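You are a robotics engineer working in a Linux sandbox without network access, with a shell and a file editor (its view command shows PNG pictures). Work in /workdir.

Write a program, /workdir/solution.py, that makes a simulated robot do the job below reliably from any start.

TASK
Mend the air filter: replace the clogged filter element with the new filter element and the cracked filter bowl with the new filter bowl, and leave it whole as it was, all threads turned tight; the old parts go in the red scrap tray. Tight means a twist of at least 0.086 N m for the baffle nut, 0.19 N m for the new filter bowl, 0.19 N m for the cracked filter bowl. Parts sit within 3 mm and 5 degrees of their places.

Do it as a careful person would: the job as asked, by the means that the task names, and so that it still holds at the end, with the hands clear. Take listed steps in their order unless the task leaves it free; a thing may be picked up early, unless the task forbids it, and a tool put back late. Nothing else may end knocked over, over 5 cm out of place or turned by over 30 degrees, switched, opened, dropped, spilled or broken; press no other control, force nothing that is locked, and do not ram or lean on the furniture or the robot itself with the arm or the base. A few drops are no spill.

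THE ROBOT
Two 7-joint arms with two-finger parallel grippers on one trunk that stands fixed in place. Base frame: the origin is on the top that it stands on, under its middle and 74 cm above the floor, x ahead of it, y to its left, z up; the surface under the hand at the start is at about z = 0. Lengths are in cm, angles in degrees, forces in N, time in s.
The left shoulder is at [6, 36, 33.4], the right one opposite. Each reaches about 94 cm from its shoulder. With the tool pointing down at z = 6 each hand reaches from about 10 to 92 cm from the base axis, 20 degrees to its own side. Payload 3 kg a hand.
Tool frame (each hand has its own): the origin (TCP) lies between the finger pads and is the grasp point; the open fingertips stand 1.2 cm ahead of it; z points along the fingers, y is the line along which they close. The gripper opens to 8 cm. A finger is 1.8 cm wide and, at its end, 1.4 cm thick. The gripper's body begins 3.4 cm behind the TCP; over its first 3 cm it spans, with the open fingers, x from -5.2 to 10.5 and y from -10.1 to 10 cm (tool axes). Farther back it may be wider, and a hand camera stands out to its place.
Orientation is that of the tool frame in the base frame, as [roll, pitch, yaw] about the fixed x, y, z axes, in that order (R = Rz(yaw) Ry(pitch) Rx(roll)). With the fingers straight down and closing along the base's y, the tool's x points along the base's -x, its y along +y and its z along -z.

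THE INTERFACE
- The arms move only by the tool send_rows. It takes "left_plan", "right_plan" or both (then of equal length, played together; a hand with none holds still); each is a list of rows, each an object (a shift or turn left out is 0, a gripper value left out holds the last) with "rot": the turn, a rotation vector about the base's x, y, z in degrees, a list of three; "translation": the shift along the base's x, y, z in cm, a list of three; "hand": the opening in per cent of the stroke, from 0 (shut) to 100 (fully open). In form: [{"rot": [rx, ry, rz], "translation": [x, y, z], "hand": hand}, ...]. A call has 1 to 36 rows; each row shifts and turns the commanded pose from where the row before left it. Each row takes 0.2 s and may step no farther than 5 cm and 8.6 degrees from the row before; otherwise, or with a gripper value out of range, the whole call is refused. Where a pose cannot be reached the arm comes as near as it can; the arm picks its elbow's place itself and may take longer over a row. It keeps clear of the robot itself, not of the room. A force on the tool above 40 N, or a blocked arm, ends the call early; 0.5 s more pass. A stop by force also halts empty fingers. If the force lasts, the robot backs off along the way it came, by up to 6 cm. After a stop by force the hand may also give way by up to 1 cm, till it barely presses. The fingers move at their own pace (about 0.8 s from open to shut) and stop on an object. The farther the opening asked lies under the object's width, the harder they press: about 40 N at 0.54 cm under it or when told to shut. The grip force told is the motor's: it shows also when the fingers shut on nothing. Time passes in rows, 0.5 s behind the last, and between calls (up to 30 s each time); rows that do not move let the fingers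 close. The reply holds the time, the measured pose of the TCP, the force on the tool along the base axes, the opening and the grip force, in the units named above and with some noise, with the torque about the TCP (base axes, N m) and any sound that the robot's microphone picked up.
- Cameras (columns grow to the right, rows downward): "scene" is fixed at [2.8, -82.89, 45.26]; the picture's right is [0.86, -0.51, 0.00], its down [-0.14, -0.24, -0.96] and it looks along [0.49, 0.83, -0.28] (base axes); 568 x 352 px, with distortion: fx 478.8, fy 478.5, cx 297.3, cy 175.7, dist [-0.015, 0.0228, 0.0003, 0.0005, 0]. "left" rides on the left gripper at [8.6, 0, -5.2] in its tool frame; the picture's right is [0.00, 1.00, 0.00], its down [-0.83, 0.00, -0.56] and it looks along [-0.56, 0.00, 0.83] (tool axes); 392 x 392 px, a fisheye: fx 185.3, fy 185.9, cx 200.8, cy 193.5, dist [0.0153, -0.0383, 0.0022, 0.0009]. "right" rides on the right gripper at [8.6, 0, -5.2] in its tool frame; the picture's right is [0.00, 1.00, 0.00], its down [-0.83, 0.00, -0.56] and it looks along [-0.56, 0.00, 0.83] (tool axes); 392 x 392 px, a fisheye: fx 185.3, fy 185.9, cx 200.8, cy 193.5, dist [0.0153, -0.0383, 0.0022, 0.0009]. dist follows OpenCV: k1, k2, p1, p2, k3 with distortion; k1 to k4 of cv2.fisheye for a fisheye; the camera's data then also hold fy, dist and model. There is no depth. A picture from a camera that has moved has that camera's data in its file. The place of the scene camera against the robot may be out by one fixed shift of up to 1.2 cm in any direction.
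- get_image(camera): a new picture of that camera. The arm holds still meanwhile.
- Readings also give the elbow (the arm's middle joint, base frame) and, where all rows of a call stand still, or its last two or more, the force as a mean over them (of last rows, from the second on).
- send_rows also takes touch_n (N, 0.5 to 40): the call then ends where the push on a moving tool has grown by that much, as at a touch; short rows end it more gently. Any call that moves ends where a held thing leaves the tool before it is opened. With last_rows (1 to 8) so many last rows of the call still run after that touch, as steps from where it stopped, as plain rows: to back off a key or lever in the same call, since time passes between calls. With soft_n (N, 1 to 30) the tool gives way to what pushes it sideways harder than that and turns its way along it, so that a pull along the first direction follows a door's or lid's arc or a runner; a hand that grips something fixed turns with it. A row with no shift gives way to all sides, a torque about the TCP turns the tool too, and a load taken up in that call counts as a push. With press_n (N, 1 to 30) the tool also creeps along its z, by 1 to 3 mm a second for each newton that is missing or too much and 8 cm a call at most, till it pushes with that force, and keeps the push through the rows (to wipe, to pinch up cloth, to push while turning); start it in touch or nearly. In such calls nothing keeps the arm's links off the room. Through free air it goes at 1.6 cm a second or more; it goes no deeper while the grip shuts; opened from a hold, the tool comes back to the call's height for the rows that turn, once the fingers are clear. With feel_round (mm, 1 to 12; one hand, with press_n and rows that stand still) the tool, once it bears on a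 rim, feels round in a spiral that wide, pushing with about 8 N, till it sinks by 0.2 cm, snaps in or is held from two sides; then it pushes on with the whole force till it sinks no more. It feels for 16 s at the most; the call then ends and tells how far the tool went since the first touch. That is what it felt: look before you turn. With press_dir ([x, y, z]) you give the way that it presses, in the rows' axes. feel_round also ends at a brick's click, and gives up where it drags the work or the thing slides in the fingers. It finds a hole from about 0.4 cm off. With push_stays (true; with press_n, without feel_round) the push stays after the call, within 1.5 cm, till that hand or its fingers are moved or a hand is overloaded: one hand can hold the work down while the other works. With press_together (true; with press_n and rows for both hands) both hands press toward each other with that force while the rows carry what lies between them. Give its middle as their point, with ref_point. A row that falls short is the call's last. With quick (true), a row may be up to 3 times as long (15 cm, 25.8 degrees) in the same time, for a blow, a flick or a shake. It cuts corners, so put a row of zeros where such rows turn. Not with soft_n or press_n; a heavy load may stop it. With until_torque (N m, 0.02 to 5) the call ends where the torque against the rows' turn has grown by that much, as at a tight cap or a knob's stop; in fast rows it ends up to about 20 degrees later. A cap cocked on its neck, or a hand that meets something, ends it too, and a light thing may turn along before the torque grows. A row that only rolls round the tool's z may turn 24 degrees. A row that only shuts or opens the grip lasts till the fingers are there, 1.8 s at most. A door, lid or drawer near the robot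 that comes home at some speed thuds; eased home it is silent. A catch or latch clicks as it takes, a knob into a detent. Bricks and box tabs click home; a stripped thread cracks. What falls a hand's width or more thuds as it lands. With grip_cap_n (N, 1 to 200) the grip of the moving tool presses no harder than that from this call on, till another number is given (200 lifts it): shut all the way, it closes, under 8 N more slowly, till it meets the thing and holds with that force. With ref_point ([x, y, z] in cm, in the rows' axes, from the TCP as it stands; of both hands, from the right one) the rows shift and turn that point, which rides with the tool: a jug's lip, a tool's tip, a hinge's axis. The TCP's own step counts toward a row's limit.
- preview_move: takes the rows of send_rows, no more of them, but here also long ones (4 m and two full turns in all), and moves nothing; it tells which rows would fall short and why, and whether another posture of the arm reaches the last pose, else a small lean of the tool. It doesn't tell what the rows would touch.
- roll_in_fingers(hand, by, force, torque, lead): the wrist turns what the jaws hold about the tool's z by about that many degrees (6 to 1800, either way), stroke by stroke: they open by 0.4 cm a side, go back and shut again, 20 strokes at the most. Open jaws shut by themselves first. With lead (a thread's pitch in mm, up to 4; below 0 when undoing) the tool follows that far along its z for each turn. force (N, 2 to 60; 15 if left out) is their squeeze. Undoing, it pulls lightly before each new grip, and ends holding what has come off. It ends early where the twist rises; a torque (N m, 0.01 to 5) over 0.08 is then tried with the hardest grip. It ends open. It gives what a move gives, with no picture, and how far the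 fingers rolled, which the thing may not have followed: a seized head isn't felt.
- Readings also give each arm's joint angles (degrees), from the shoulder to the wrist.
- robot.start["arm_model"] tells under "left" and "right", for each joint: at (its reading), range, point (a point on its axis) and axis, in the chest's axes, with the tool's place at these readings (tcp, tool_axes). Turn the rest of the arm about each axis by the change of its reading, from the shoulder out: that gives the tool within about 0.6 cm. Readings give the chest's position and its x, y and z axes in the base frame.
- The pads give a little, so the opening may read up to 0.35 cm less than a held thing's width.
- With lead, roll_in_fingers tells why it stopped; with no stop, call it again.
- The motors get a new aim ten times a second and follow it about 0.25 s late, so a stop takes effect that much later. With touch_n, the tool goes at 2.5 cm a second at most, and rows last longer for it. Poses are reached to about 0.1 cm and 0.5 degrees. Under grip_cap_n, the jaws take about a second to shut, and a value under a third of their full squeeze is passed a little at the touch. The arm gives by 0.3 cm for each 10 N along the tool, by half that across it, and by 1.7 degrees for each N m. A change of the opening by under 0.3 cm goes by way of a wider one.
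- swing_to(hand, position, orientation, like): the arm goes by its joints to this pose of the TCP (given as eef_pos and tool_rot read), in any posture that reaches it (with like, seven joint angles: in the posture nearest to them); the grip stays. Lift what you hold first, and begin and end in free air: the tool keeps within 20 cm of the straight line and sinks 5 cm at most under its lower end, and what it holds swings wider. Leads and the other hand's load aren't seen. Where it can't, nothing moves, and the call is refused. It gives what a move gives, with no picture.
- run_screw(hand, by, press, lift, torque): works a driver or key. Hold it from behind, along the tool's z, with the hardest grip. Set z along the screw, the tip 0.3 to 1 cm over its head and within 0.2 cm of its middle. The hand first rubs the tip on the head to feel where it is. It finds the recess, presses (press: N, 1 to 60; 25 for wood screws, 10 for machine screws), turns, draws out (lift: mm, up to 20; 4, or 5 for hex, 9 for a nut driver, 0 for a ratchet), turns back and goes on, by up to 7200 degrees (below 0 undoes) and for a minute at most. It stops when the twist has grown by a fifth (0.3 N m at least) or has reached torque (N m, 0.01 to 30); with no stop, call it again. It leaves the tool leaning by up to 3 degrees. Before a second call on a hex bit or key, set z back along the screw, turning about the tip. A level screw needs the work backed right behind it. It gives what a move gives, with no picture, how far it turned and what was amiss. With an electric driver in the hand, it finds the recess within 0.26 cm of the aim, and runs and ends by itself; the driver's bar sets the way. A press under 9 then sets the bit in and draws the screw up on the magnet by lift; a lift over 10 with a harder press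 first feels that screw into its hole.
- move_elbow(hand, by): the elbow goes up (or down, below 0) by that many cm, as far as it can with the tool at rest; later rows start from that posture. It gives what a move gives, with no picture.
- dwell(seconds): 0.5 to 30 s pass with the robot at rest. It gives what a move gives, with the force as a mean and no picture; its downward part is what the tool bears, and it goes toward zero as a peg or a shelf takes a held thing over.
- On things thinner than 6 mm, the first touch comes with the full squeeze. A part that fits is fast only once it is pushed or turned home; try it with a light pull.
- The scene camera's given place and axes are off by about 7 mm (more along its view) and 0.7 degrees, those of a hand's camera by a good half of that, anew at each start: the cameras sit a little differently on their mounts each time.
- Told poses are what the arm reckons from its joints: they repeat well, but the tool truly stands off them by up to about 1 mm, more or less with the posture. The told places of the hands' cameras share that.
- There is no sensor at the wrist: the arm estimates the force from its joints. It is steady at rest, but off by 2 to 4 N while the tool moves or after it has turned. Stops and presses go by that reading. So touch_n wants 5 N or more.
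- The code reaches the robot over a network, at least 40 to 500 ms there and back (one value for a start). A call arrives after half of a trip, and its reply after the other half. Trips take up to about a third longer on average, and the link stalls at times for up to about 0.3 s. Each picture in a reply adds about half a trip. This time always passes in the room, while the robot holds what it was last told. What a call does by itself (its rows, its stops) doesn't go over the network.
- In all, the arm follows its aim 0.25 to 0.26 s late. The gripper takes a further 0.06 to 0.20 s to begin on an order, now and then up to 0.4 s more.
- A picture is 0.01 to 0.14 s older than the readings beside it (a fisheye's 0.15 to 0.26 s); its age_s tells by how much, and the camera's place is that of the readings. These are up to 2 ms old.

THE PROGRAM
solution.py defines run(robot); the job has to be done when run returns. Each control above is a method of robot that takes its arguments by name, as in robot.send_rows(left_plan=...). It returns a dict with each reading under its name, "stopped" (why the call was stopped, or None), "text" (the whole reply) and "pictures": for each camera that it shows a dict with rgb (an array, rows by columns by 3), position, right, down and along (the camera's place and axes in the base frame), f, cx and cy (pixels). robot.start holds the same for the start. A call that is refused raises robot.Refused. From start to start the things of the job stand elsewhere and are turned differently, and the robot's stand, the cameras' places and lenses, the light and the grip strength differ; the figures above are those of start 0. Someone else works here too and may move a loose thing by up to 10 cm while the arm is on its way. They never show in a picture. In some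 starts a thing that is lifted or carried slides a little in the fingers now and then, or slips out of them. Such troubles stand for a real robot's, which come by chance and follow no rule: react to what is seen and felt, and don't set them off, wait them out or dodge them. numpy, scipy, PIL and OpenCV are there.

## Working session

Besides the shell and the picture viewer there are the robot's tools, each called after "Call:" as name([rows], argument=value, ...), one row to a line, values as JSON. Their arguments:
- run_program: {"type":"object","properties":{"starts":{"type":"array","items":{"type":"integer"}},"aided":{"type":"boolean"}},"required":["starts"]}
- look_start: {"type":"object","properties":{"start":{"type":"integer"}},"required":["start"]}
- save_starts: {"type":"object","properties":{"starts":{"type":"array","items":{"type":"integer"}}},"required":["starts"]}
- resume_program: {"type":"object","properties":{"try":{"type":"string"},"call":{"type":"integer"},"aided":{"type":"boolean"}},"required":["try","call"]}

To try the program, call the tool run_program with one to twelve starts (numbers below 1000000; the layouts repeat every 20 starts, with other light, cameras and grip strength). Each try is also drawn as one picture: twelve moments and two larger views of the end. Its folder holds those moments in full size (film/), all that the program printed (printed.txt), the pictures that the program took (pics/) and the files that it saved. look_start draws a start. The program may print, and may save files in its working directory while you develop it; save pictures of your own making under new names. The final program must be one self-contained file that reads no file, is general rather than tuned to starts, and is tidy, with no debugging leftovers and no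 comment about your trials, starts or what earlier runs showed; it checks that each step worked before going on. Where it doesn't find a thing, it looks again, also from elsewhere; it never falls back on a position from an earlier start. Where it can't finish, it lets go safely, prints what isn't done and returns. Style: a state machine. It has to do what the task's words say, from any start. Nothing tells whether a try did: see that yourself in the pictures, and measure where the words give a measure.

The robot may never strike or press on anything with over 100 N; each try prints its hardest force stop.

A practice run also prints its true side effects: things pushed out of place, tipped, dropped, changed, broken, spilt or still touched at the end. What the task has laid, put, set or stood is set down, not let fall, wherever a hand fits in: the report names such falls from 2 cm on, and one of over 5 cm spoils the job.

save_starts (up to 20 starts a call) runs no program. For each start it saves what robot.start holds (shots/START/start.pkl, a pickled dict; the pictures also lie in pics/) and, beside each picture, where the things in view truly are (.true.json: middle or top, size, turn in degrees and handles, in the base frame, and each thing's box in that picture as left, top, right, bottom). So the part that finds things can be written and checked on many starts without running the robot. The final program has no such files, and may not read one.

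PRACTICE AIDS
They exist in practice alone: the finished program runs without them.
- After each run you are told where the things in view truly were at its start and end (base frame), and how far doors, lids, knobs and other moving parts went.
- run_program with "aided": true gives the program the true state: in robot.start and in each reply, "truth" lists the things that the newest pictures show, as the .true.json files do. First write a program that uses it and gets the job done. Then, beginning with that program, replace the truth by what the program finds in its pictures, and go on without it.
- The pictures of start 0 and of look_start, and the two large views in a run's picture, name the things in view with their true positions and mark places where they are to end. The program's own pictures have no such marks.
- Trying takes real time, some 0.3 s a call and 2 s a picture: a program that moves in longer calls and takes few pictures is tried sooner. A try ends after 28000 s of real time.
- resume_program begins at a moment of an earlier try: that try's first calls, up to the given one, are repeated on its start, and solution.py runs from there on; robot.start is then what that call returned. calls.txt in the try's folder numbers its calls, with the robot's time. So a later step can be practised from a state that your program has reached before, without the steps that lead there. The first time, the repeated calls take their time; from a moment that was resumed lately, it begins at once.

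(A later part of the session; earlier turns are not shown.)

```bash
cd /workdir && cat src/a_head.py src/d_arm.py
```

```text
"""Mends the air filter: new element, new bowl, old parts into the scrap tray.

Lengths are in cm, angles in degrees, forces in N and twists in N m. A pose of a hand is the
array [x, y, z, yaw, tilt]: the fingers point down, the hand is turned by yaw about the
vertical and then leans by tilt about the line along which the fingers close.
"""
from contextlib import suppress
from dataclasses import dataclass, field
from enum import Enum, auto
from itertools import chain, islice, product

import cv2
import numpy as np
from scipy.optimize import minimize
from scipy.spatial.transform import Rotation

UP = np.array([0.0, 0.0, 1.0])


class Trouble(Exception):
    """A step did not work."""


# ---------------------------------------------------------------------------- the things

@dataclass(frozen=True)
class Shape:
    """A round part. Heights count from its foot, the end that faces the filter."""
    sections: tuple      # (radius, from, to) of the cylinders that make it up
    width: float         # where the fingers hold it
    grip: float          # height of the grasp point
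    fallen_grips: tuple  # the same when it has fallen over, for a hand that leans over its top, and over its foot
    leans: tuple         # of its axis, at which it can come to rest
    turn_up: float       # by how much it is turned when it has fallen over, to drop upright from there
    squeeze: float
    seat: float          # height of the foot above the table when it is home on the filter
    clear: float         # the same where it has come clear of the filter
    pitch: float = 0.0
    thread: float = 0.0  # how far above the seat the thread takes hold
    twist: float = 0.0   # that it is tightened with: the least asked for, and a margin

    @property
    def radius(self):
        return self.sections[0][0]

    @property
    def height(self):
        return self.sections[-1][2]

    def posed(self, spot, axis):
        """Where its foot is while its middle is over the spot and its lowest edge at that height."""
        lowest = min(height * axis[2] - radius * np.hypot(*axis[:2])
                     for radius, *heights in self.sections for height in heights)
        return spot - np.array([*axis[:2] * self.height / 2, lowest])


BOWL = Shape(sections=((2.2, 0.0, 7.0), (0.65, 7.0, 7.6), (0.35, 7.6, 8.6)),
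             width=4.4, grip=5.75, fallen_grips=(5.5, 1.8), leans=(0, 70, 90, 110), turn_up=85,
             squeeze=22, seat=9.0, clear=16.4, pitch=0.2, thread=0.55, twist=0.3)
NUT = Shape(sections=((1.65, 0.0, 0.3), (1.08, 0.3, 1.6)),
            width=2.15, grip=1.7, fallen_grips=(0.3, 0.3), leans=(0, 114, 180), turn_up=70,
            squeeze=22, seat=13.6, clear=15.8, pitch=0.1, thread=0.62, twist=0.15)
ELEMENT = Shape(sections=((1.3, 0.0, 3.2),),
                width=2.6, grip=2.4, fallen_grips=(1.6, 1.6), leans=(0, 90), turn_up=70,
                squeeze=15, seat=10.4, clear=15.7)


@dataclass(frozen=True)
class Tint:
    """A range of colours. Both measures count from the blue mat's, so light and shade drop out."""
    warmth: tuple        # log(red / blue)
    greenness: tuple     # log(green / sqrt(red blue))
    softness: float


@dataclass(frozen=True)
class Skin:
    """The cylinders of a part that show one tint."""
    tint: Tint
    sections: tuple
    hidden_from: float = 180.0   # angle between the axis and the way to the camera, from which the part hides it


MAT = Tint((-1.0, 0.16), (-1.0, 1.0), 0.16)
RED = Tint((0.45, 3.0), (-2.0, -0.14), 0.2)
AMBER_WALL = Skin(Tint((0.62, 2.0), (-0.12, 0.32), 0.4), ((2.12, 1.0, 6.6), (1.9, 6.6, 7.1), (0.43, 7.55, 8.6)))
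CLEAR_WALL = Skin(Tint((0.06, 0.27), (-0.15, 0.15), 0.07), ((2.25, -0.15, 6.6), (1.9, 6.6, 7.1)))
BRASS_DRAIN = Skin(Tint((0.52, 1.6), (-0.03, 0.4), 0.25), ((0.43, 7.55, 8.6),), hidden_from=108.0)
YELLOW_NUT = Skin(Tint((0.7, 4.0), (0.2, 2.0), 0.3), ((1.55, 0.05, 0.3), (1.0, 0.3, 1.5)))
BROWN_TUBE = Skin(Tint((0.42, 1.0), (-0.24, 0.08), 0.2), ((1.3, 0.1, 3.2),))
PALE_TUBE = Skin(Tint((0.16, 0.6), (-0.15, 0.15), 0.16), ((1.34, 0.1, 3.2),))

TRAY_INSIDE = np.array([7.1, 6.1])   # half sides
TRAY_WALL, TRAY_RIM, TRAY_FLOOR = 0.4, 2.5, 0.4
LEAFLET_HALF_WIDTH, LEAFLET_DEPTH, LEAFLET_HEIGHT, LEAFLET_LEAN = 21.0, 19.3, 26.5, 13.4
HOUSING_RADIUS, HOUSING_TOP = 4.6, 9.6


def heading(yaw):
    """The level unit vector at this angle from the base's x."""
    return np.array([np.cos(np.radians(yaw)), np.sin(np.radians(yaw)), 0.0])


def leaning(lean, yaw):
    """The unit vector that leans by this much from the vertical toward that heading."""
    return UP * np.cos(np.radians(lean)) + heading(yaw) * np.sin(np.radians(lean))


def to_local(points, flat):
    """Points in the axes of a thing that stands at flat = [x, y, yaw]."""
    axes = np.array([heading(flat[2]), heading(flat[2] + 90), UP])
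    return (points - [flat[0], flat[1], 0.0]) @ axes.T


def from_local(points, flat):
    axes = np.array([heading(flat[2]), heading(flat[2] + 90), UP])
    return np.asarray(points) @ axes + [flat[0], flat[1], 0.0]


def circle(axis, count):
    """Unit vectors all round the axis."""
    first = np.cross(axis, [1.0, 0, 0] if abs(axis[0]) < 0.8 else [0, 1.0, 0])
    first /= np.linalg.norm(first)
    angles = np.linspace(0, 2 * np.pi, count, endpoint=False)[:, None]
    return np.cos(angles) * first + np.sin(angles) * np.cross(axis, first)


def rims(shape, foot, axis):
    """Points on the edges of a part, and half way between them."""
    around = circle(axis, 12)
    return np.vstack([foot + axis * height + around * radius
                      for radius, low, high in shape.sections for height in (low, (low + high) / 2, high)])


def make_pose(point, yaw, tilt=0.0):
    return np.array([*point, yaw, tilt], float)


def raised(pose, by):
    return pose + [0, 0, by, 0, 0]


def at_height(pose, z):
    return raised(pose, z - pose[2])


def tool_frame(poses):
    """The orientation of the tool at one pose or at each of many."""
    poses = np.asarray(poses)
    angles = np.stack([poses[..., 3], 180.0 - poses[..., 4]], -1)
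    return Rotation.from_euler('ZY', angles, degrees=True)


class Place(Enum):
    FILTER = auto()
    TABLE = auto()
    TRAY = auto()
    HAND = auto()
    UNKNOWN = auto()


@dataclass(eq=False)
class Part:
    name: str
    shape: Shape
    skins: tuple         # the most telling first
    place: Place
    foot: np.ndarray = None
    axis: np.ndarray = field(default_factory=UP.copy)

    @property
    def upright(self):
        return self.axis[2] > 0.97

    @property
    def middle(self):
        return self.foot + self.axis * self.shape.height / 2

    @property
    def width(self):
        return self.shape.width if self.upright else 2 * self.shape.radius

    def grasp_point(self, yaw, tilt):
        over_foot = tilt * (heading(yaw) @ self.axis) > 0
        return self.foot + self.axis * (self.shape.grip if self.upright else self.shape.fallen_grips[int(over_foot)])

    @property
    def opening(self):
        """Of the fingers when they come for it."""
        return self.width + (2.6 if self.upright else 3.4)


@dataclass
class Load:
    """A part in the fingers, with its foot and its axis in the tool's frame."""
    part: Part
    foot: np.ndarray
    axis: np.ndarray
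    tilt: int   # of the hand when it took hold

    @classmethod
    def gripped(cls, part, pose):
        """The part as the fingers hold it once they have pushed it to their middle."""
        foot, axis = tool_frame(pose).inv().apply([part.foot - pose[:3], part.axis]) * [1, 0, 1]
        return cls(part, foot, axis / np.linalg.norm(axis), round(pose[4]))

    def placed(self, pose):
        """Its foot and its axis while the hand is at the pose."""
        frame = tool_frame(pose)
        return pose[:3] + frame.apply(self.foot), frame.apply(self.axis)

    def pose_over(self, spot, yaw, tilt=0.0):
        """The pose of the hand at which its middle is over the spot and its lowest edge at that height."""
        foot, axis = self.placed(make_pose([0, 0, 0], yaw, tilt))
        return make_pose(self.part.shape.posed(spot, axis) - foot, yaw, tilt)

    def righting_tilts(self):
        """The tilts of the hand that turn a fallen part toward upright."""
        shape = self.part.shape
        tilts = self.tilt + min(shape.turn_up, np.degrees(np.arccos(self.part.axis[2]))) * np.array([0, -1, 1])
        rises = np.array([self.placed(make_pose([0, 0, 0], 0, tilt))[1][2] for tilt in tilts])
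        if len(shape.sections) == 1:   # a plain tube stands on either end
            rises = np.abs(rises)
        return tilts[(rises > rises[0] + 0.5) & (tilts >= -70) & (tilts <= 45)]


# ---------------------------------------------------------------------------- moving

STILL = {}
FULL_OPENING = 8.0
ROLL_TURN, ROLL_SHIFT = 23.0, 0.02   # the most for a row that rolls about the fingers


def fingers(opening):
    return {'hand': float(np.clip(100 * opening / FULL_OPENING, 0, 100))}


def between(start, goal, count):
    return start + np.linspace(0, 1, count + 1)[1:, None] * (goal - start)


class Arm:
    """One arm. It keeps track of the pose that it has been told to take."""

    def __init__(self, robot, side):
        self.robot, self.side = robot, side
        self.sign = 1 if side == 'left' else -1
        self.shoulder = np.array([6.0, 36.0 * self.sign, 33.4])
        self.easy_yaw = -90.0 * self.sign
        self.yaws = self.easy_yaw + np.arange(-135, 136, 15)
        self.reading = robot.start
        self.opening = FULL_OPENING
        self.load = None
        self.setbacks = []   # poses that it did not get to
        self.aim, self.frame = self.pose, self.orientation

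    def read(self, name):
        return self.reading[f'{self.side}_{name}']

    @property
    def position(self):
        return np.array(self.read('eef_pos'), float)

    @property
    def orientation(self):
        return Rotation.from_euler('xyz', self.read('tool_rot'), degrees=True)

    @property
    def pose(self):
        """The measured pose."""
        axes = self.orientation.as_matrix()
        yaw = np.degrees(np.arctan2(-axes[0, 1], axes[1, 1]))
        yaw = self.easy_yaw + (yaw - self.easy_yaw + 180) % 360 - 180
        return make_pose(self.position, yaw, np.degrees(np.arctan2(-axes[2, 0], -axes[2, 2])))

    def distance(self, points):
        """The level distance of each point from the shoulder."""
        return np.linalg.norm((points - self.shoulder)[:, :2], axis=1)

    def adopt_reading(self):
        """Takes the measured pose as the one aimed at, as the robot does after a stop."""
        self.aim, self.frame = self.pose, self.orientation

    def rows(self, steps, stride, swing):
        """The rows for these steps (poses, or rows given as they are), each with the aim after it."""
        rows, aim, frame = [], self.aim, self.frame
        for step in steps:
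            if isinstance(step, dict):
                rows.append((step, aim, frame))
                continue
            shift, turn = np.linalg.norm((step - aim)[:3]), np.hypot(*(step - aim)[3:])
            count = max(shift / stride, turn / swing)
            if abs(step[4]) + abs(aim[4]) < 0.5:
                count = min(count, max(shift / ROLL_SHIFT, turn / ROLL_TURN))
            for pose in between(aim, step, max(int(np.ceil(count - 0.01)), 1)):
                translation = np.round((pose - aim)[:3], 2)
                rot = np.round((tool_frame(pose) * frame.inv()).as_rotvec(degrees=True), 2)
                aim = make_pose(aim[:3] + translation, *pose[3:])
                frame = Rotation.from_rotvec(rot, degrees=True) * frame
                rows.append(({'translation': translation.tolist(), 'rot': rot.tolist()}, aim, frame))
        return rows

    def reaches(self, path):
        plan = [row for row, _, _ in self.rows(path, stride=100, swing=45)]
        try:
            return 'every row is in reach' in self.robot.preview_move(**{f'{self.side}_plan': plan})
        except self.robot.Refused:
            return False

    def move(self, *steps, stride=4.0, **options):
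        """Goes through the steps. Tells whether it came to their end."""
        rows = self.rows(steps, stride, swing=7.5)
        for first in range(0, len(rows), 36):
            batch = rows[first:first + 36]
            self.reading = self.robot.send_rows(**{f'{self.side}_plan': [row for row, _, _ in batch]}, **options)
            _, aim, frame = batch[-1]
            fell_short = any('out of reach' in key for key in self.reading)
            if fell_short:
                self.setbacks.append(rows[-1][1])
            if fell_short or self.reading['stopped']:
                straight_down = np.abs((aim - self.aim)[[0, 1, 3, 4]]).max() < 0.02
                if straight_down and 'touch_n' in options and 'changed' in str(self.reading['stopped']):
                    self.aim = at_height(self.aim, self.position[2])
                else:
                    self.adopt_reading()
                return False
            self.aim, self.frame = aim, frame
        return True

    def swing(self, pose, posture):
        """Takes the pose in this posture of the joints."""
        orientation = tool_frame(pose).as_euler('xyz', degrees=True)
        self.reading = self.robot.swing_to(hand=self.side, position=pose[:3].tolist(),
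                                           orientation=orientation.tolist(), like=posture)
        self.adopt_reading()

    def trim(self):
        """In free air: corrects the aim by a share of what the measured place is off it."""
        self.aim = self.aim + [*(0.35 * (self.position - self.aim[:3])), 0, 0]

    def open(self, opening):
        self.opening = opening
        self.move(fingers(opening))

    def shut(self, squeeze):
        """Shuts the fingers and gives the width of what they hold."""
        self.move(fingers(0), STILL, grip_cap_n=squeeze)
        return self.read('width')

    def lower(self, z, gently_from=0.8, touch=8.0):
        """Goes straight down, feeling its way. Tells whether it got there untouched."""
        for goal, stride in ((z + gently_from, 0.5), (z, 0.15)):
            if self.aim[2] > goal + 0.02 and not self.move(at_height(self.aim, goal), stride=stride, touch_n=touch):
                return False
        return True

    def follows_pull(self):
        """Pulls lightly at what the fingers hold; a part on its thread stays where it is."""
        height, force = self.position[2], self.read('force')[2]
        self.move(at_height(self.aim, height + 0.38), STILL)
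        return self.position[2] - height > 0.2 and force - self.read('force')[2] < 4.0

    def turn_home(self, shape):
        """Turns the part between the fingers until the twist rises. Tells whether it was tight already."""
        self.reading = self.robot.roll_in_fingers(hand=self.side, by=400, force=shape.squeeze,
                                                  torque=shape.twist, lead=10 * shape.pitch)
        self.adopt_reading()
        return 'twist' in str(self.reading['stopped']) and abs(self.reading.get('fingers rolled', 0)) < 10
```

```bash
cd /workdir && cat src/f_job.py
```

```text
# ---------------------------------------------------------------------------- the job

LOOKOUTS = [make_pose(point, yaw) for *point, yaw in (
    (27, 0, 36, 0), (32, 16, 34, 0), (24, 8, 34, 165), (30, -12, 34, 90), (38, -4, 34, 165),
    (28, 22, 34, 90), (42, 4, 36, 0), (20, 0, 36, 120))]
PLAIN_POSTURE = [0, -30, -6, 80, -4, 130, -8]         # of a parked arm
TUCKED_POSTURE = [54, -38, -24, 78, -21, 136, 19]     # the same with the shoulder's bulge turned away
MOST_TROUBLES = 18


class State(Enum):
    SURVEY = auto()
    FEEL_AXIS = auto()
    NEXT_STEP = auto()
    UNSCREW = auto()
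    SCRAP = auto()
    SET_ASIDE = auto()
    MAKE_WAY = auto()
    FETCH = auto()
    SEAT = auto()
    START_THREAD = auto()
    TIGHTEN = auto()
    SEARCH = auto()
    RECOVER = auto()
    INSPECT = auto()
    GIVE_UP = auto()
    DONE = auto()


class Job:
    """The state machine. Each state is the method of its name and gives the state that follows."""

    def __init__(self, robot):
        self.robot = robot
        self.room = room = Room()
        self.worker, self.helper = Arm(robot, 'right'), Arm(robot, 'left')
        self.arm = self.worker
        self.eyes = Eyes(robot, room)
        self.planner = Planner(room, self.worker)
        self.stroke = None   # the lowest and the highest yaw of the hand at the filter
        self.troubles = 0
        self.movable = list(room.parts)   # that have not had to make way yet
        self.agenda = [(State.SURVEY, room.old_bowl), (State.FEEL_AXIS, room.old_bowl),
                       (State.UNSCREW, room.old_bowl), (State.SET_ASIDE, room.old_bowl),
                       (State.UNSCREW, room.nut), (State.SET_ASIDE, room.nut),
                       (State.SCRAP, room.old_element), (State.SCRAP, room.old_bowl),
                       (State.SEAT, room.new_element),
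                       (State.START_THREAD, room.nut), (State.TIGHTEN, room.nut),
                       (State.START_THREAD, room.new_bowl), (State.TIGHTEN, room.new_bowl),
                       (State.INSPECT, room.new_bowl)]

    @property
    def part(self):
        """The part that the present step is about."""
        return self.agenda[0][1]

    def run(self):
        state = State.NEXT_STEP
        while state != State.DONE:
            try:
                state = getattr(self, state.name.lower())()
            except (Trouble, self.robot.Refused) as trouble:
                print('Trouble:', trouble)
                self.troubles += 1
                state = State.RECOVER if self.troubles <= MOST_TROUBLES else State.GIVE_UP

    # ------------------------------------------------------------------------ going about

    def go(self, way):
        arrived = self.arm.move(*way)
        self.check_held()
        if not arrived:
            raise Trouble(f"the arm did not get there ({self.arm.reading['stopped'] or 'out of reach'})")
        self.arm.trim()

    def travel(self, goal):
        way = self.planner.way_to(self.arm, goal)
        if way is None:
            raise Trouble('there is no way for the arm')
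        self.go(way)

    def lookouts(self):
        """Takes the hand to one place after another from which it overlooks the table."""
        for pose in LOOKOUTS:
            way = self.planner.way_to(self.arm, pose)
            if way is not None:
                self.go(way)
                yield

    def close_views(self, part):
        """Pictures of the part from close by, from two sides if the hand gets there."""
        arm, pictures = self.arm, {}
        arm.open(FULL_OPENING)
        for _, pose in self.planner.viewpoints(arm, part)[:100]:
            if len(pictures) < 2 and all(abs(pose[3] - yaw) >= 75 for yaw in pictures):
                way = self.planner.way_to(arm, pose)
                if way is not None:
                    self.go(way)
                    pictures[pose[3]] = self.eyes.take(arm)
        return list(pictures.values()) or [self.eyes.take(arm)]

    def park(self, arm):
        """Lifts the hand up and out to its own side."""
        rest = make_pose([30, 42 * arm.sign, 75], 0)
        arm.move(at_height(arm.aim, max(arm.aim[2], 45)), make_pose([38, 40 * arm.sign, 55], 0), rest)
        arm.swing(rest, TUCKED_POSTURE)

    def use(self, arm):
        """Makes this the arm at work; the other one keeps out of its way."""
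        if arm is not self.arm:
            self.travel(make_pose([*HUBS[0], 40], 0))
            self.park(self.arm)
            self.arm = arm
            arm.swing(arm.aim, PLAIN_POSTURE)
            self.go([make_pose([38, 40 * arm.sign, 55], 0), make_pose([*HUBS[0], 40], 0)])

    def over_filter(self, shape, foot, yaw):
        """The pose at which the hand holds a part on the filter's axis, its foot at that height."""
        return make_pose(self.room.on_axis(foot + shape.grip), yaw)

    # ------------------------------------------------------------------------ handling

    def check_held(self):
        arm = self.arm
        if arm.load and arm.read('width') < 0.7 * arm.load.part.shape.width:
            part = arm.load.part
            part.foot, part.place, arm.load = arm.load.placed(arm.pose)[0], Place.UNKNOWN, None
            raise Trouble(f'the {part.name} has left the fingers')

    def let_go(self):
        """Opens the fingers, if they are shut, just enough to free what is between them."""
        if self.arm.read('finger_force') > 2.0:
            self.arm.open(max(self.arm.read('width'), self.part.width) + 1.2)

    def close_on(self, part):
        width = self.arm.shut(part.shape.squeeze)
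        empty = width < 0.7 * part.shape.width
        if empty or (part.upright and abs(width - part.width) > 0.3):
            if empty or part.place != Place.FILTER:
                part.place = Place.UNKNOWN
            raise Trouble(f'the fingers missed the {part.name}')

    def approach(self, part, choose):
        """Brings the open fingers round the part, at the grasp that choose() gives with its way."""
        arm = self.arm
        for _ in range(6):
            choice = choose()
            if choice is None:
                return False
            grasp, way = choice
            arm.opening = part.opening
            self.go([fingers(arm.opening)] + way)
            if part.place != Place.FILTER:
                before = part.foot
                if self.look_at(part):
                    continue
                grasp = grasp + [*(part.foot - before), 0, 0]
                self.go([at_height(grasp, arm.aim[2])])
            if not arm.lower(grasp[2], gently_from=0.0):
                arm.setbacks.append(grasp)
                raise Trouble(f'the fingers do not get round the {part.name}')
            if part.place == Place.FILTER or not part.upright or self.eyes.is_between_fingers(arm, part):
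                return True
            self.go([hover_over(arm.aim, part)])
            self.look_at(part)
        raise Trouble(f'the {part.name} does not stay where it is')

    def look_at(self, part):
        """Tells whether the part or something near it has moved."""
        moved = self.eyes.look(self.arm, part)
        if part.place == Place.UNKNOWN:
            raise Trouble(f'the {part.name} is not where it was')
        return moved

    def lift(self, part):
        """Lifts the part that the fingers are shut on."""
        arm = self.arm
        hover = hover_over(arm.aim, part)
        arm.load, arm.opening = Load.gripped(part, arm.pose), part.width
        part.place = Place.HAND
        arm.move(raised(arm.aim, 1.0), stride=0.4)
        self.check_held()
        self.go([hover])

    def pick_for(self, part, where):
        """Picks the part up, with either arm, in such a way that it can be brought to the target that where() gives."""
        def carries(arm):
            return self.planner.carries(arm, part, where(arm, part))

        costs = {arm: min((cost + extra for cost, _, _ in carries(arm)), default=np.inf)
                 for arm, extra in ((self.worker, 0.0), (self.helper, 8.0))}
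        for arm in sorted(costs, key=costs.get):
            if np.isfinite(costs[arm]):
                self.use(arm)
                if self.approach(part, lambda: self.planner.first_carry(arm, part, carries(arm))):
                    self.close_on(part)
                    self.lift(part)
                    return True
        return False

    def put(self, where):
        """Sets the held part down on the target that where() gives, if the arm reaches it."""
        arm, part = self.arm, self.arm.load.part
        upright = part.upright
        for _ in range(5):
            target = where(arm, part)
            ends = [end for _, end in self.planner.set_downs(arm, arm.load, target)]
            choices = ((end, self.planner.way_to(arm, raised(end, 4.0), [end, raised(end, 9.0)])) for end in ends)
            end, way = next((choice for choice in choices if choice[1] is not None), (None, None))
            if end is None:
                return False
            self.go(way)
            if self.eyes.look(arm):
                continue
            arm.lower(end[2] - 0.15, gently_from=1.3)
            self.check_held()
            spot = self.room.resting(arm.load.placed(arm.pose)[0])
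            if arm.aim[2] > end[2] + (1.2 if upright else 2.5):
                height = self.eyes.height_above(arm, part, spot) if upright else None
                if height is None or height > 0.9:
                    arm.setbacks.append(end)
                    raise Trouble(f'something is in the way of the {part.name}')
            self.room.put_down(part, spot)
            arm.load = None
            arm.open(max(target.opening, arm.read('width') + 1.2))
            self.go([hover_over(arm.aim, part)])
            if upright:
                self.look_at(part)
            else:
                part.place = Place.UNKNOWN
            return True
        raise Trouble(f'the {part.name} cannot be set down')

    def move_to_open_table(self, part):
        """Stands the part where the worker gets at it from above."""
        if not self.arm.load and not self.pick_for(part, self.planner.on_table):
            other = self.planner.in_the_way((self.worker, self.helper), part, self.movable)
            if other is not None:
                self.movable.remove(other)
                self.agenda.insert(0, (State.MAKE_WAY, other))
            raise Trouble(f'the {part.name} is out of reach')
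        if not self.put(self.planner.on_table):
            raise Trouble(f'there is no room for the {part.name}')

    def lower_onto_filter(self, part, foot, yaw):
        """Lowers the held part along the filter's axis until its foot is at that height or touches."""
        arm = self.arm
        self.travel(arm.load.pose_over(self.room.on_axis(part.shape.clear + 1.0), yaw))
        self.go([arm.load.pose_over(self.room.on_axis(part.shape.clear + 0.5), yaw)])
        goal = arm.load.pose_over(self.room.on_axis(foot), yaw)
        arm.lower(goal[2], gently_from=1.2)
        self.check_held()
        if arm.aim[2] > goal[2] + 1.2:
            self.agenda.insert(0, (State.SET_ASIDE, part))
            raise Trouble(f'the {part.name} does not go onto the filter')

    def surround(self, part, yaw):
        """Brings the worker's open fingers round a part that is on the filter."""
        self.use(self.worker)
        pose = self.over_filter(part.shape, part.shape.seat, yaw)
        self.arm.open(part.shape.width + 1.2)
        if np.abs(self.arm.aim - pose)[:3].max() > 1.5:
            self.travel(hover_over(pose, part))
            if not self.arm.lower(pose[2]):
                raise Trouble(f'the fingers do not get round the {part.name}')

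    def turn_by_stroke(self, part, start, end, foot, rise, squeeze):
        """Takes a new grip at one yaw and turns the part to the other, following its thread."""
        arm, shape = self.arm, part.shape
        arm.move(fingers(shape.width + 1.2), self.over_filter(shape, foot, arm.aim[3]),
                 self.over_filter(shape, foot, start), fingers(0),
                 self.over_filter(shape, foot + rise, end), grip_cap_n=squeeze)
        if abs(arm.read('width') - shape.width) > 0.3:
            raise Trouble(f'the fingers missed the {part.name}')

    # ------------------------------------------------------------------------ states

    def next_step(self):
        if not self.agenda:
            return State.DONE
        if self.troubles > MOST_TROUBLES:
            return State.GIVE_UP
        return State.SEARCH if self.part.place == Place.UNKNOWN else self.agenda[0][0]

    def step_done(self):
        self.agenda.pop(0)
        return State.NEXT_STEP

    def survey(self):
        if not self.eyes.overviews:
            self.park(self.helper)
            self.go([at_height(self.arm.aim, max(self.arm.aim[2], 38)), at_height(LOOKOUTS[0], 38)])
        for _ in self.lookouts():
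            if self.eyes.survey(self.arm):
                return self.step_done()
        print('Not everything was found on the table.')
        return State.GIVE_UP

    def feel_axis(self):
        """Chooses the stroke of the wrist, and finds the axis by gripping the old bowl from two sides."""
        arm, room, bowl = self.arm, self.room, self.room.old_bowl
        for span, shift in product((180, 135, 90), (0, 45, -45, 75, -75)):
            low, high = arm.easy_yaw + shift - span / 2, arm.easy_yaw + shift + span / 2
            below = [self.over_filter(ELEMENT, ELEMENT.seat, yaw) for yaw in np.linspace(low, high, 13)]
            above = [self.over_filter(BOWL, BOWL.clear, yaw) for yaw in (high, low)]
            if room.clearance(arm, below, bowl.opening, but=bowl)[0].min() > 0.8:
                way = self.planner.way_to(arm, above[0], [above[1], below[0], below[-1]])
                if way is not None:
                    break
        else:
            raise Trouble('the hand cannot turn about the filter')
        self.stroke = low, high
        self.go([fingers(FULL_OPENING)] + way)
        pictures = [self.eyes.take(arm)]
        self.go([self.over_filter(BOWL, BOWL.clear, low)])
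        pictures.append(self.eyes.take(arm))
        self.eyes.find_filter(pictures)
        self.go([self.over_filter(BOWL, BOWL.clear, low + 90)])
        if not arm.lower(BOWL.seat + BOWL.grip, gently_from=0.0):
            raise Trouble('the fingers do not get round the old bowl')
        for yaw, opening in ((low + 90, 7.0), (low, 7.0), (low + 90, 6.0), (low, 6.0)):
            arm.move(fingers(opening), self.over_filter(BOWL, BOWL.seat, arm.aim[3]),
                     self.over_filter(BOWL, BOWL.seat, yaw))
            self.close_on(bowl)
            closing = heading(yaw + 90)[:2]
            room.set_filter(room.filter + closing * (closing @ (arm.position[:2] - room.filter)))
        arm.open(bowl.opening)
        self.eyes.calibrate(arm, pictures + [self.eyes.take(arm)])
        return self.step_done()

    def unscrew(self):
        """Turns the part by strokes of the wrist until it follows a light pull, and lifts it off."""
        arm, part, shape = self.worker, self.part, self.part.shape
        low, high = self.stroke
        lead = shape.pitch * (high - low) / 360
        self.surround(part, low)
        for count in range(int(1.6 * shape.thread / lead) + 1):
            foot = shape.seat + min(count * lead, shape.thread)
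            self.turn_by_stroke(part, low, high, foot, lead, squeeze=30 if count else 36)
            if (count + 1) * lead > 0.65 * shape.thread and arm.follows_pull():
                part.foot = self.room.on_axis(arm.position[2] - shape.grip)
                self.step_done()
                self.lift(part)
                return State.NEXT_STEP
        raise Trouble(f'the {part.name} does not come off')

    def scrap(self):
        part = self.part
        if part.place == Place.TRAY:
            return self.step_done()
        if not ((self.arm.load or self.pick_for(part, self.planner.in_tray))
                and self.put(self.planner.in_tray)):
            self.troubles += 1
            self.move_to_open_table(part)
        return State.NEXT_STEP

    def set_aside(self):
        if self.part.place in (Place.HAND, Place.FILTER):
            self.move_to_open_table(self.part)
        return self.step_done()

    def make_way(self):
        """Moves a part that is in the way of another one, if a hand gets at it."""
        if self.arm.load or self.pick_for(self.part, self.planner.on_table):
            self.move_to_open_table(self.part)
        return self.step_done()

    def fetch(self):
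        """Takes the part from straight above, after squeezing it from a second side if there is room."""
        arm, part = self.worker, self.part

        def grasps():
            return [(cost, grasp, None) for cost, grasp in self.planner.grasps(arm, part, 0)]

        ready = part.upright and grasps()
        if ready:
            self.use(arm)
        if not ready or not self.approach(part, lambda: self.planner.first_carry(arm, part, grasps())):
            self.troubles += 1
            self.move_to_open_table(part)
            return State.NEXT_STEP
        self.close_on(part)
        yaws = [grasp[3] for _, grasp, _ in grasps()]
        for turn in sorted((90, -90), key=lambda turn: abs(arm.aim[3] + turn - arm.easy_yaw)):
            second = arm.aim + [0, 0, 0, turn, 0]
            if (all(np.isclose(yaws, arm.aim[3] + turn * k / 6, atol=2).any() for k in range(7))
                    and arm.reaches([second, hover_over(second, part)])):
                arm.move(fingers(part.opening), second)
                self.close_on(part)
                part.foot = np.array([*arm.position[:2], part.foot[2]])
                break
        self.lift(part)
        return State.NEXT_STEP

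    def seat(self):
        """Sets the element on the filter and centres it from two sides, so that it sinks into its seat."""
        arm, part, shape = self.worker, self.part, self.part.shape
        low, high = self.stroke
        if part.place == Place.FILTER:
            self.surround(part, high)
        elif not arm.load:
            return State.FETCH
        else:
            self.lower_onto_filter(part, shape.seat - 0.05, np.clip(arm.aim[3], low + 90, high))
            arm.load, part.place, part.foot = None, Place.FILTER, self.room.on_axis(shape.seat)
        for yaw in (arm.aim[3] - 90, arm.aim[3]):
            arm.move(fingers(shape.width + 1.2), self.over_filter(shape, shape.seat, arm.aim[3]),
                     self.over_filter(shape, shape.seat, yaw))
            self.close_on(part)
        arm.open(part.opening)
        self.go([hover_over(arm.aim, part)])
        height = self.eyes.height_on_filter(arm, part)
        if height is not None and height > 0.6:
            raise Trouble(f'the {part.name} has not sunk into its seat')
        return self.step_done()

    def start_thread(self):
        """Sets the part on its thread and screws it most of the way down."""
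        arm, part, shape = self.worker, self.part, self.part.shape
        if not arm.load:
            return State.FETCH
        low, high = self.stroke
        lead, entry = shape.pitch * (high - low) / 360, shape.seat + shape.thread
        self.lower_onto_filter(part, entry - 0.15, high)
        start = arm.load.pose_over(self.room.on_axis(entry - 0.12), high)
        extra = max(arm.position[2] - start[2] - 0.3, 0.0)
        turn = [arm.load.pose_over(self.room.on_axis(entry - 0.12 + extra - lead * share), high + (low - high) * share)
                for share in np.linspace(0, 1, round((high - low) / 22.5) + 1)]
        arm.move(*turn)
        self.check_held()
        if arm.follows_pull():
            self.agenda.insert(0, (State.SET_ASIDE, part))
            raise Trouble(f'the {part.name} has not taken its thread')
        arm.move(raised(turn[-1], 0.12))
        arm.load, part.place, part.foot = None, Place.FILTER, self.room.on_axis(shape.seat)
        self.step_done()
        for count in range(1, int((shape.thread / shape.pitch - 0.4) * 360 / (high - low))):
            self.turn_by_stroke(part, high, low, entry - count * lead, -lead, shape.squeeze)
        return State.NEXT_STEP

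    def tighten(self):
        """Turns the part until a further try does not move it; takes it off again if it is not home by then."""
        arm, room, part, shape = self.worker, self.room, self.part, self.part.shape
        yaw = sum(self.stroke) / 2
        self.surround(part, yaw)
        for _ in range(9):
            arm.move(self.over_filter(shape, shape.seat + 0.04, yaw))
            if arm.turn_home(shape):
                break
        else:
            raise Trouble(f'the {part.name} does not get tight')
        arm.open(part.opening)
        self.go([self.over_filter(shape, shape.seat, yaw)])
        height = self.eyes.height_on_filter(arm, part)
        self.go([hover_over(arm.aim, part)])
        if height is None or height > 0.33:
            under = [(State.SEAT, room.new_element)] if part is room.nut else []
            self.agenda[:0] = [(State.UNSCREW, part), (State.SET_ASIDE, part), *under, (State.START_THREAD, part)]
            raise Trouble(f'the {part.name} is tight but not home')
        return self.step_done()

    def inspect(self):
        """Takes the hand clear and makes sure that no old part stands outside the tray."""
        room = self.room
        self.travel(LOOKOUTS[0])
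        picture = self.eyes.take(self.arm)
        for part in (room.old_element, room.old_bowl):
            foot = self.eyes.find([picture], part)
            if foot is not None and room.outside_tray(foot) > 2.0:
                room.put_down(part, foot)
            if part.place != Place.TRAY:
                self.agenda.insert(0, (State.SCRAP, part))
                raise Trouble(f'the {part.name} is not in the tray')
        print('The filter is mended.')
        return self.step_done()

    def search(self):
        """Looks for a lost part: on the table, from where the hand is and from all round, then on the filter."""
        arm, room, eyes, part = self.worker, self.room, self.eyes, self.part
        self.use(arm)
        for _ in chain([None], self.lookouts()):
            if eyes.find_lost([eyes.take(arm)], part) and eyes.find_lost(self.close_views(part), part):
                return State.NEXT_STEP
        self.travel(self.over_filter(part.shape, part.shape.clear + 1.0, sum(self.stroke) / 2))
        height = eyes.height_on_filter(arm, part)
        if height is None:
            print(f'The {part.name} is not to be seen.')
            return State.GIVE_UP
        part.place, part.foot, part.axis = Place.FILTER, room.on_axis(part.shape.seat + height), UP
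        return State.NEXT_STEP

    def recover(self):
        """Gets the hand clear, with what it still holds; the step is then taken up anew."""
        arm = self.arm
        self.check_held()
        if not arm.load:
            self.let_go()
        near_filter = self.room.filter is not None and np.linalg.norm(arm.aim[:2] - self.room.filter) < 6
        arm.move(at_height(arm.aim, max(arm.aim[2], 23.0 if near_filter else 13.0)), stride=2.0)
        self.check_held()
        if self.stroke:
            self.eyes.look(arm)
        return State.NEXT_STEP

    def give_up(self):
        """Sets down what the hand holds, lifts it clear and says what is left to do."""
        arm = self.arm
        with suppress(Trouble, self.robot.Refused):
            if arm.load:
                self.put(self.planner.on_table)
        with suppress(self.robot.Refused):
            if not arm.load:
                self.let_go()
            arm.move(at_height(arm.aim, max(arm.aim[2], 30.0)), stride=2.0)
        for state, part in self.agenda:
            print(f"Not done: {state.name.lower().replace('_', ' ')} ({part.name})")
        return State.DONE


def run(robot):
    Job(robot).run()
```

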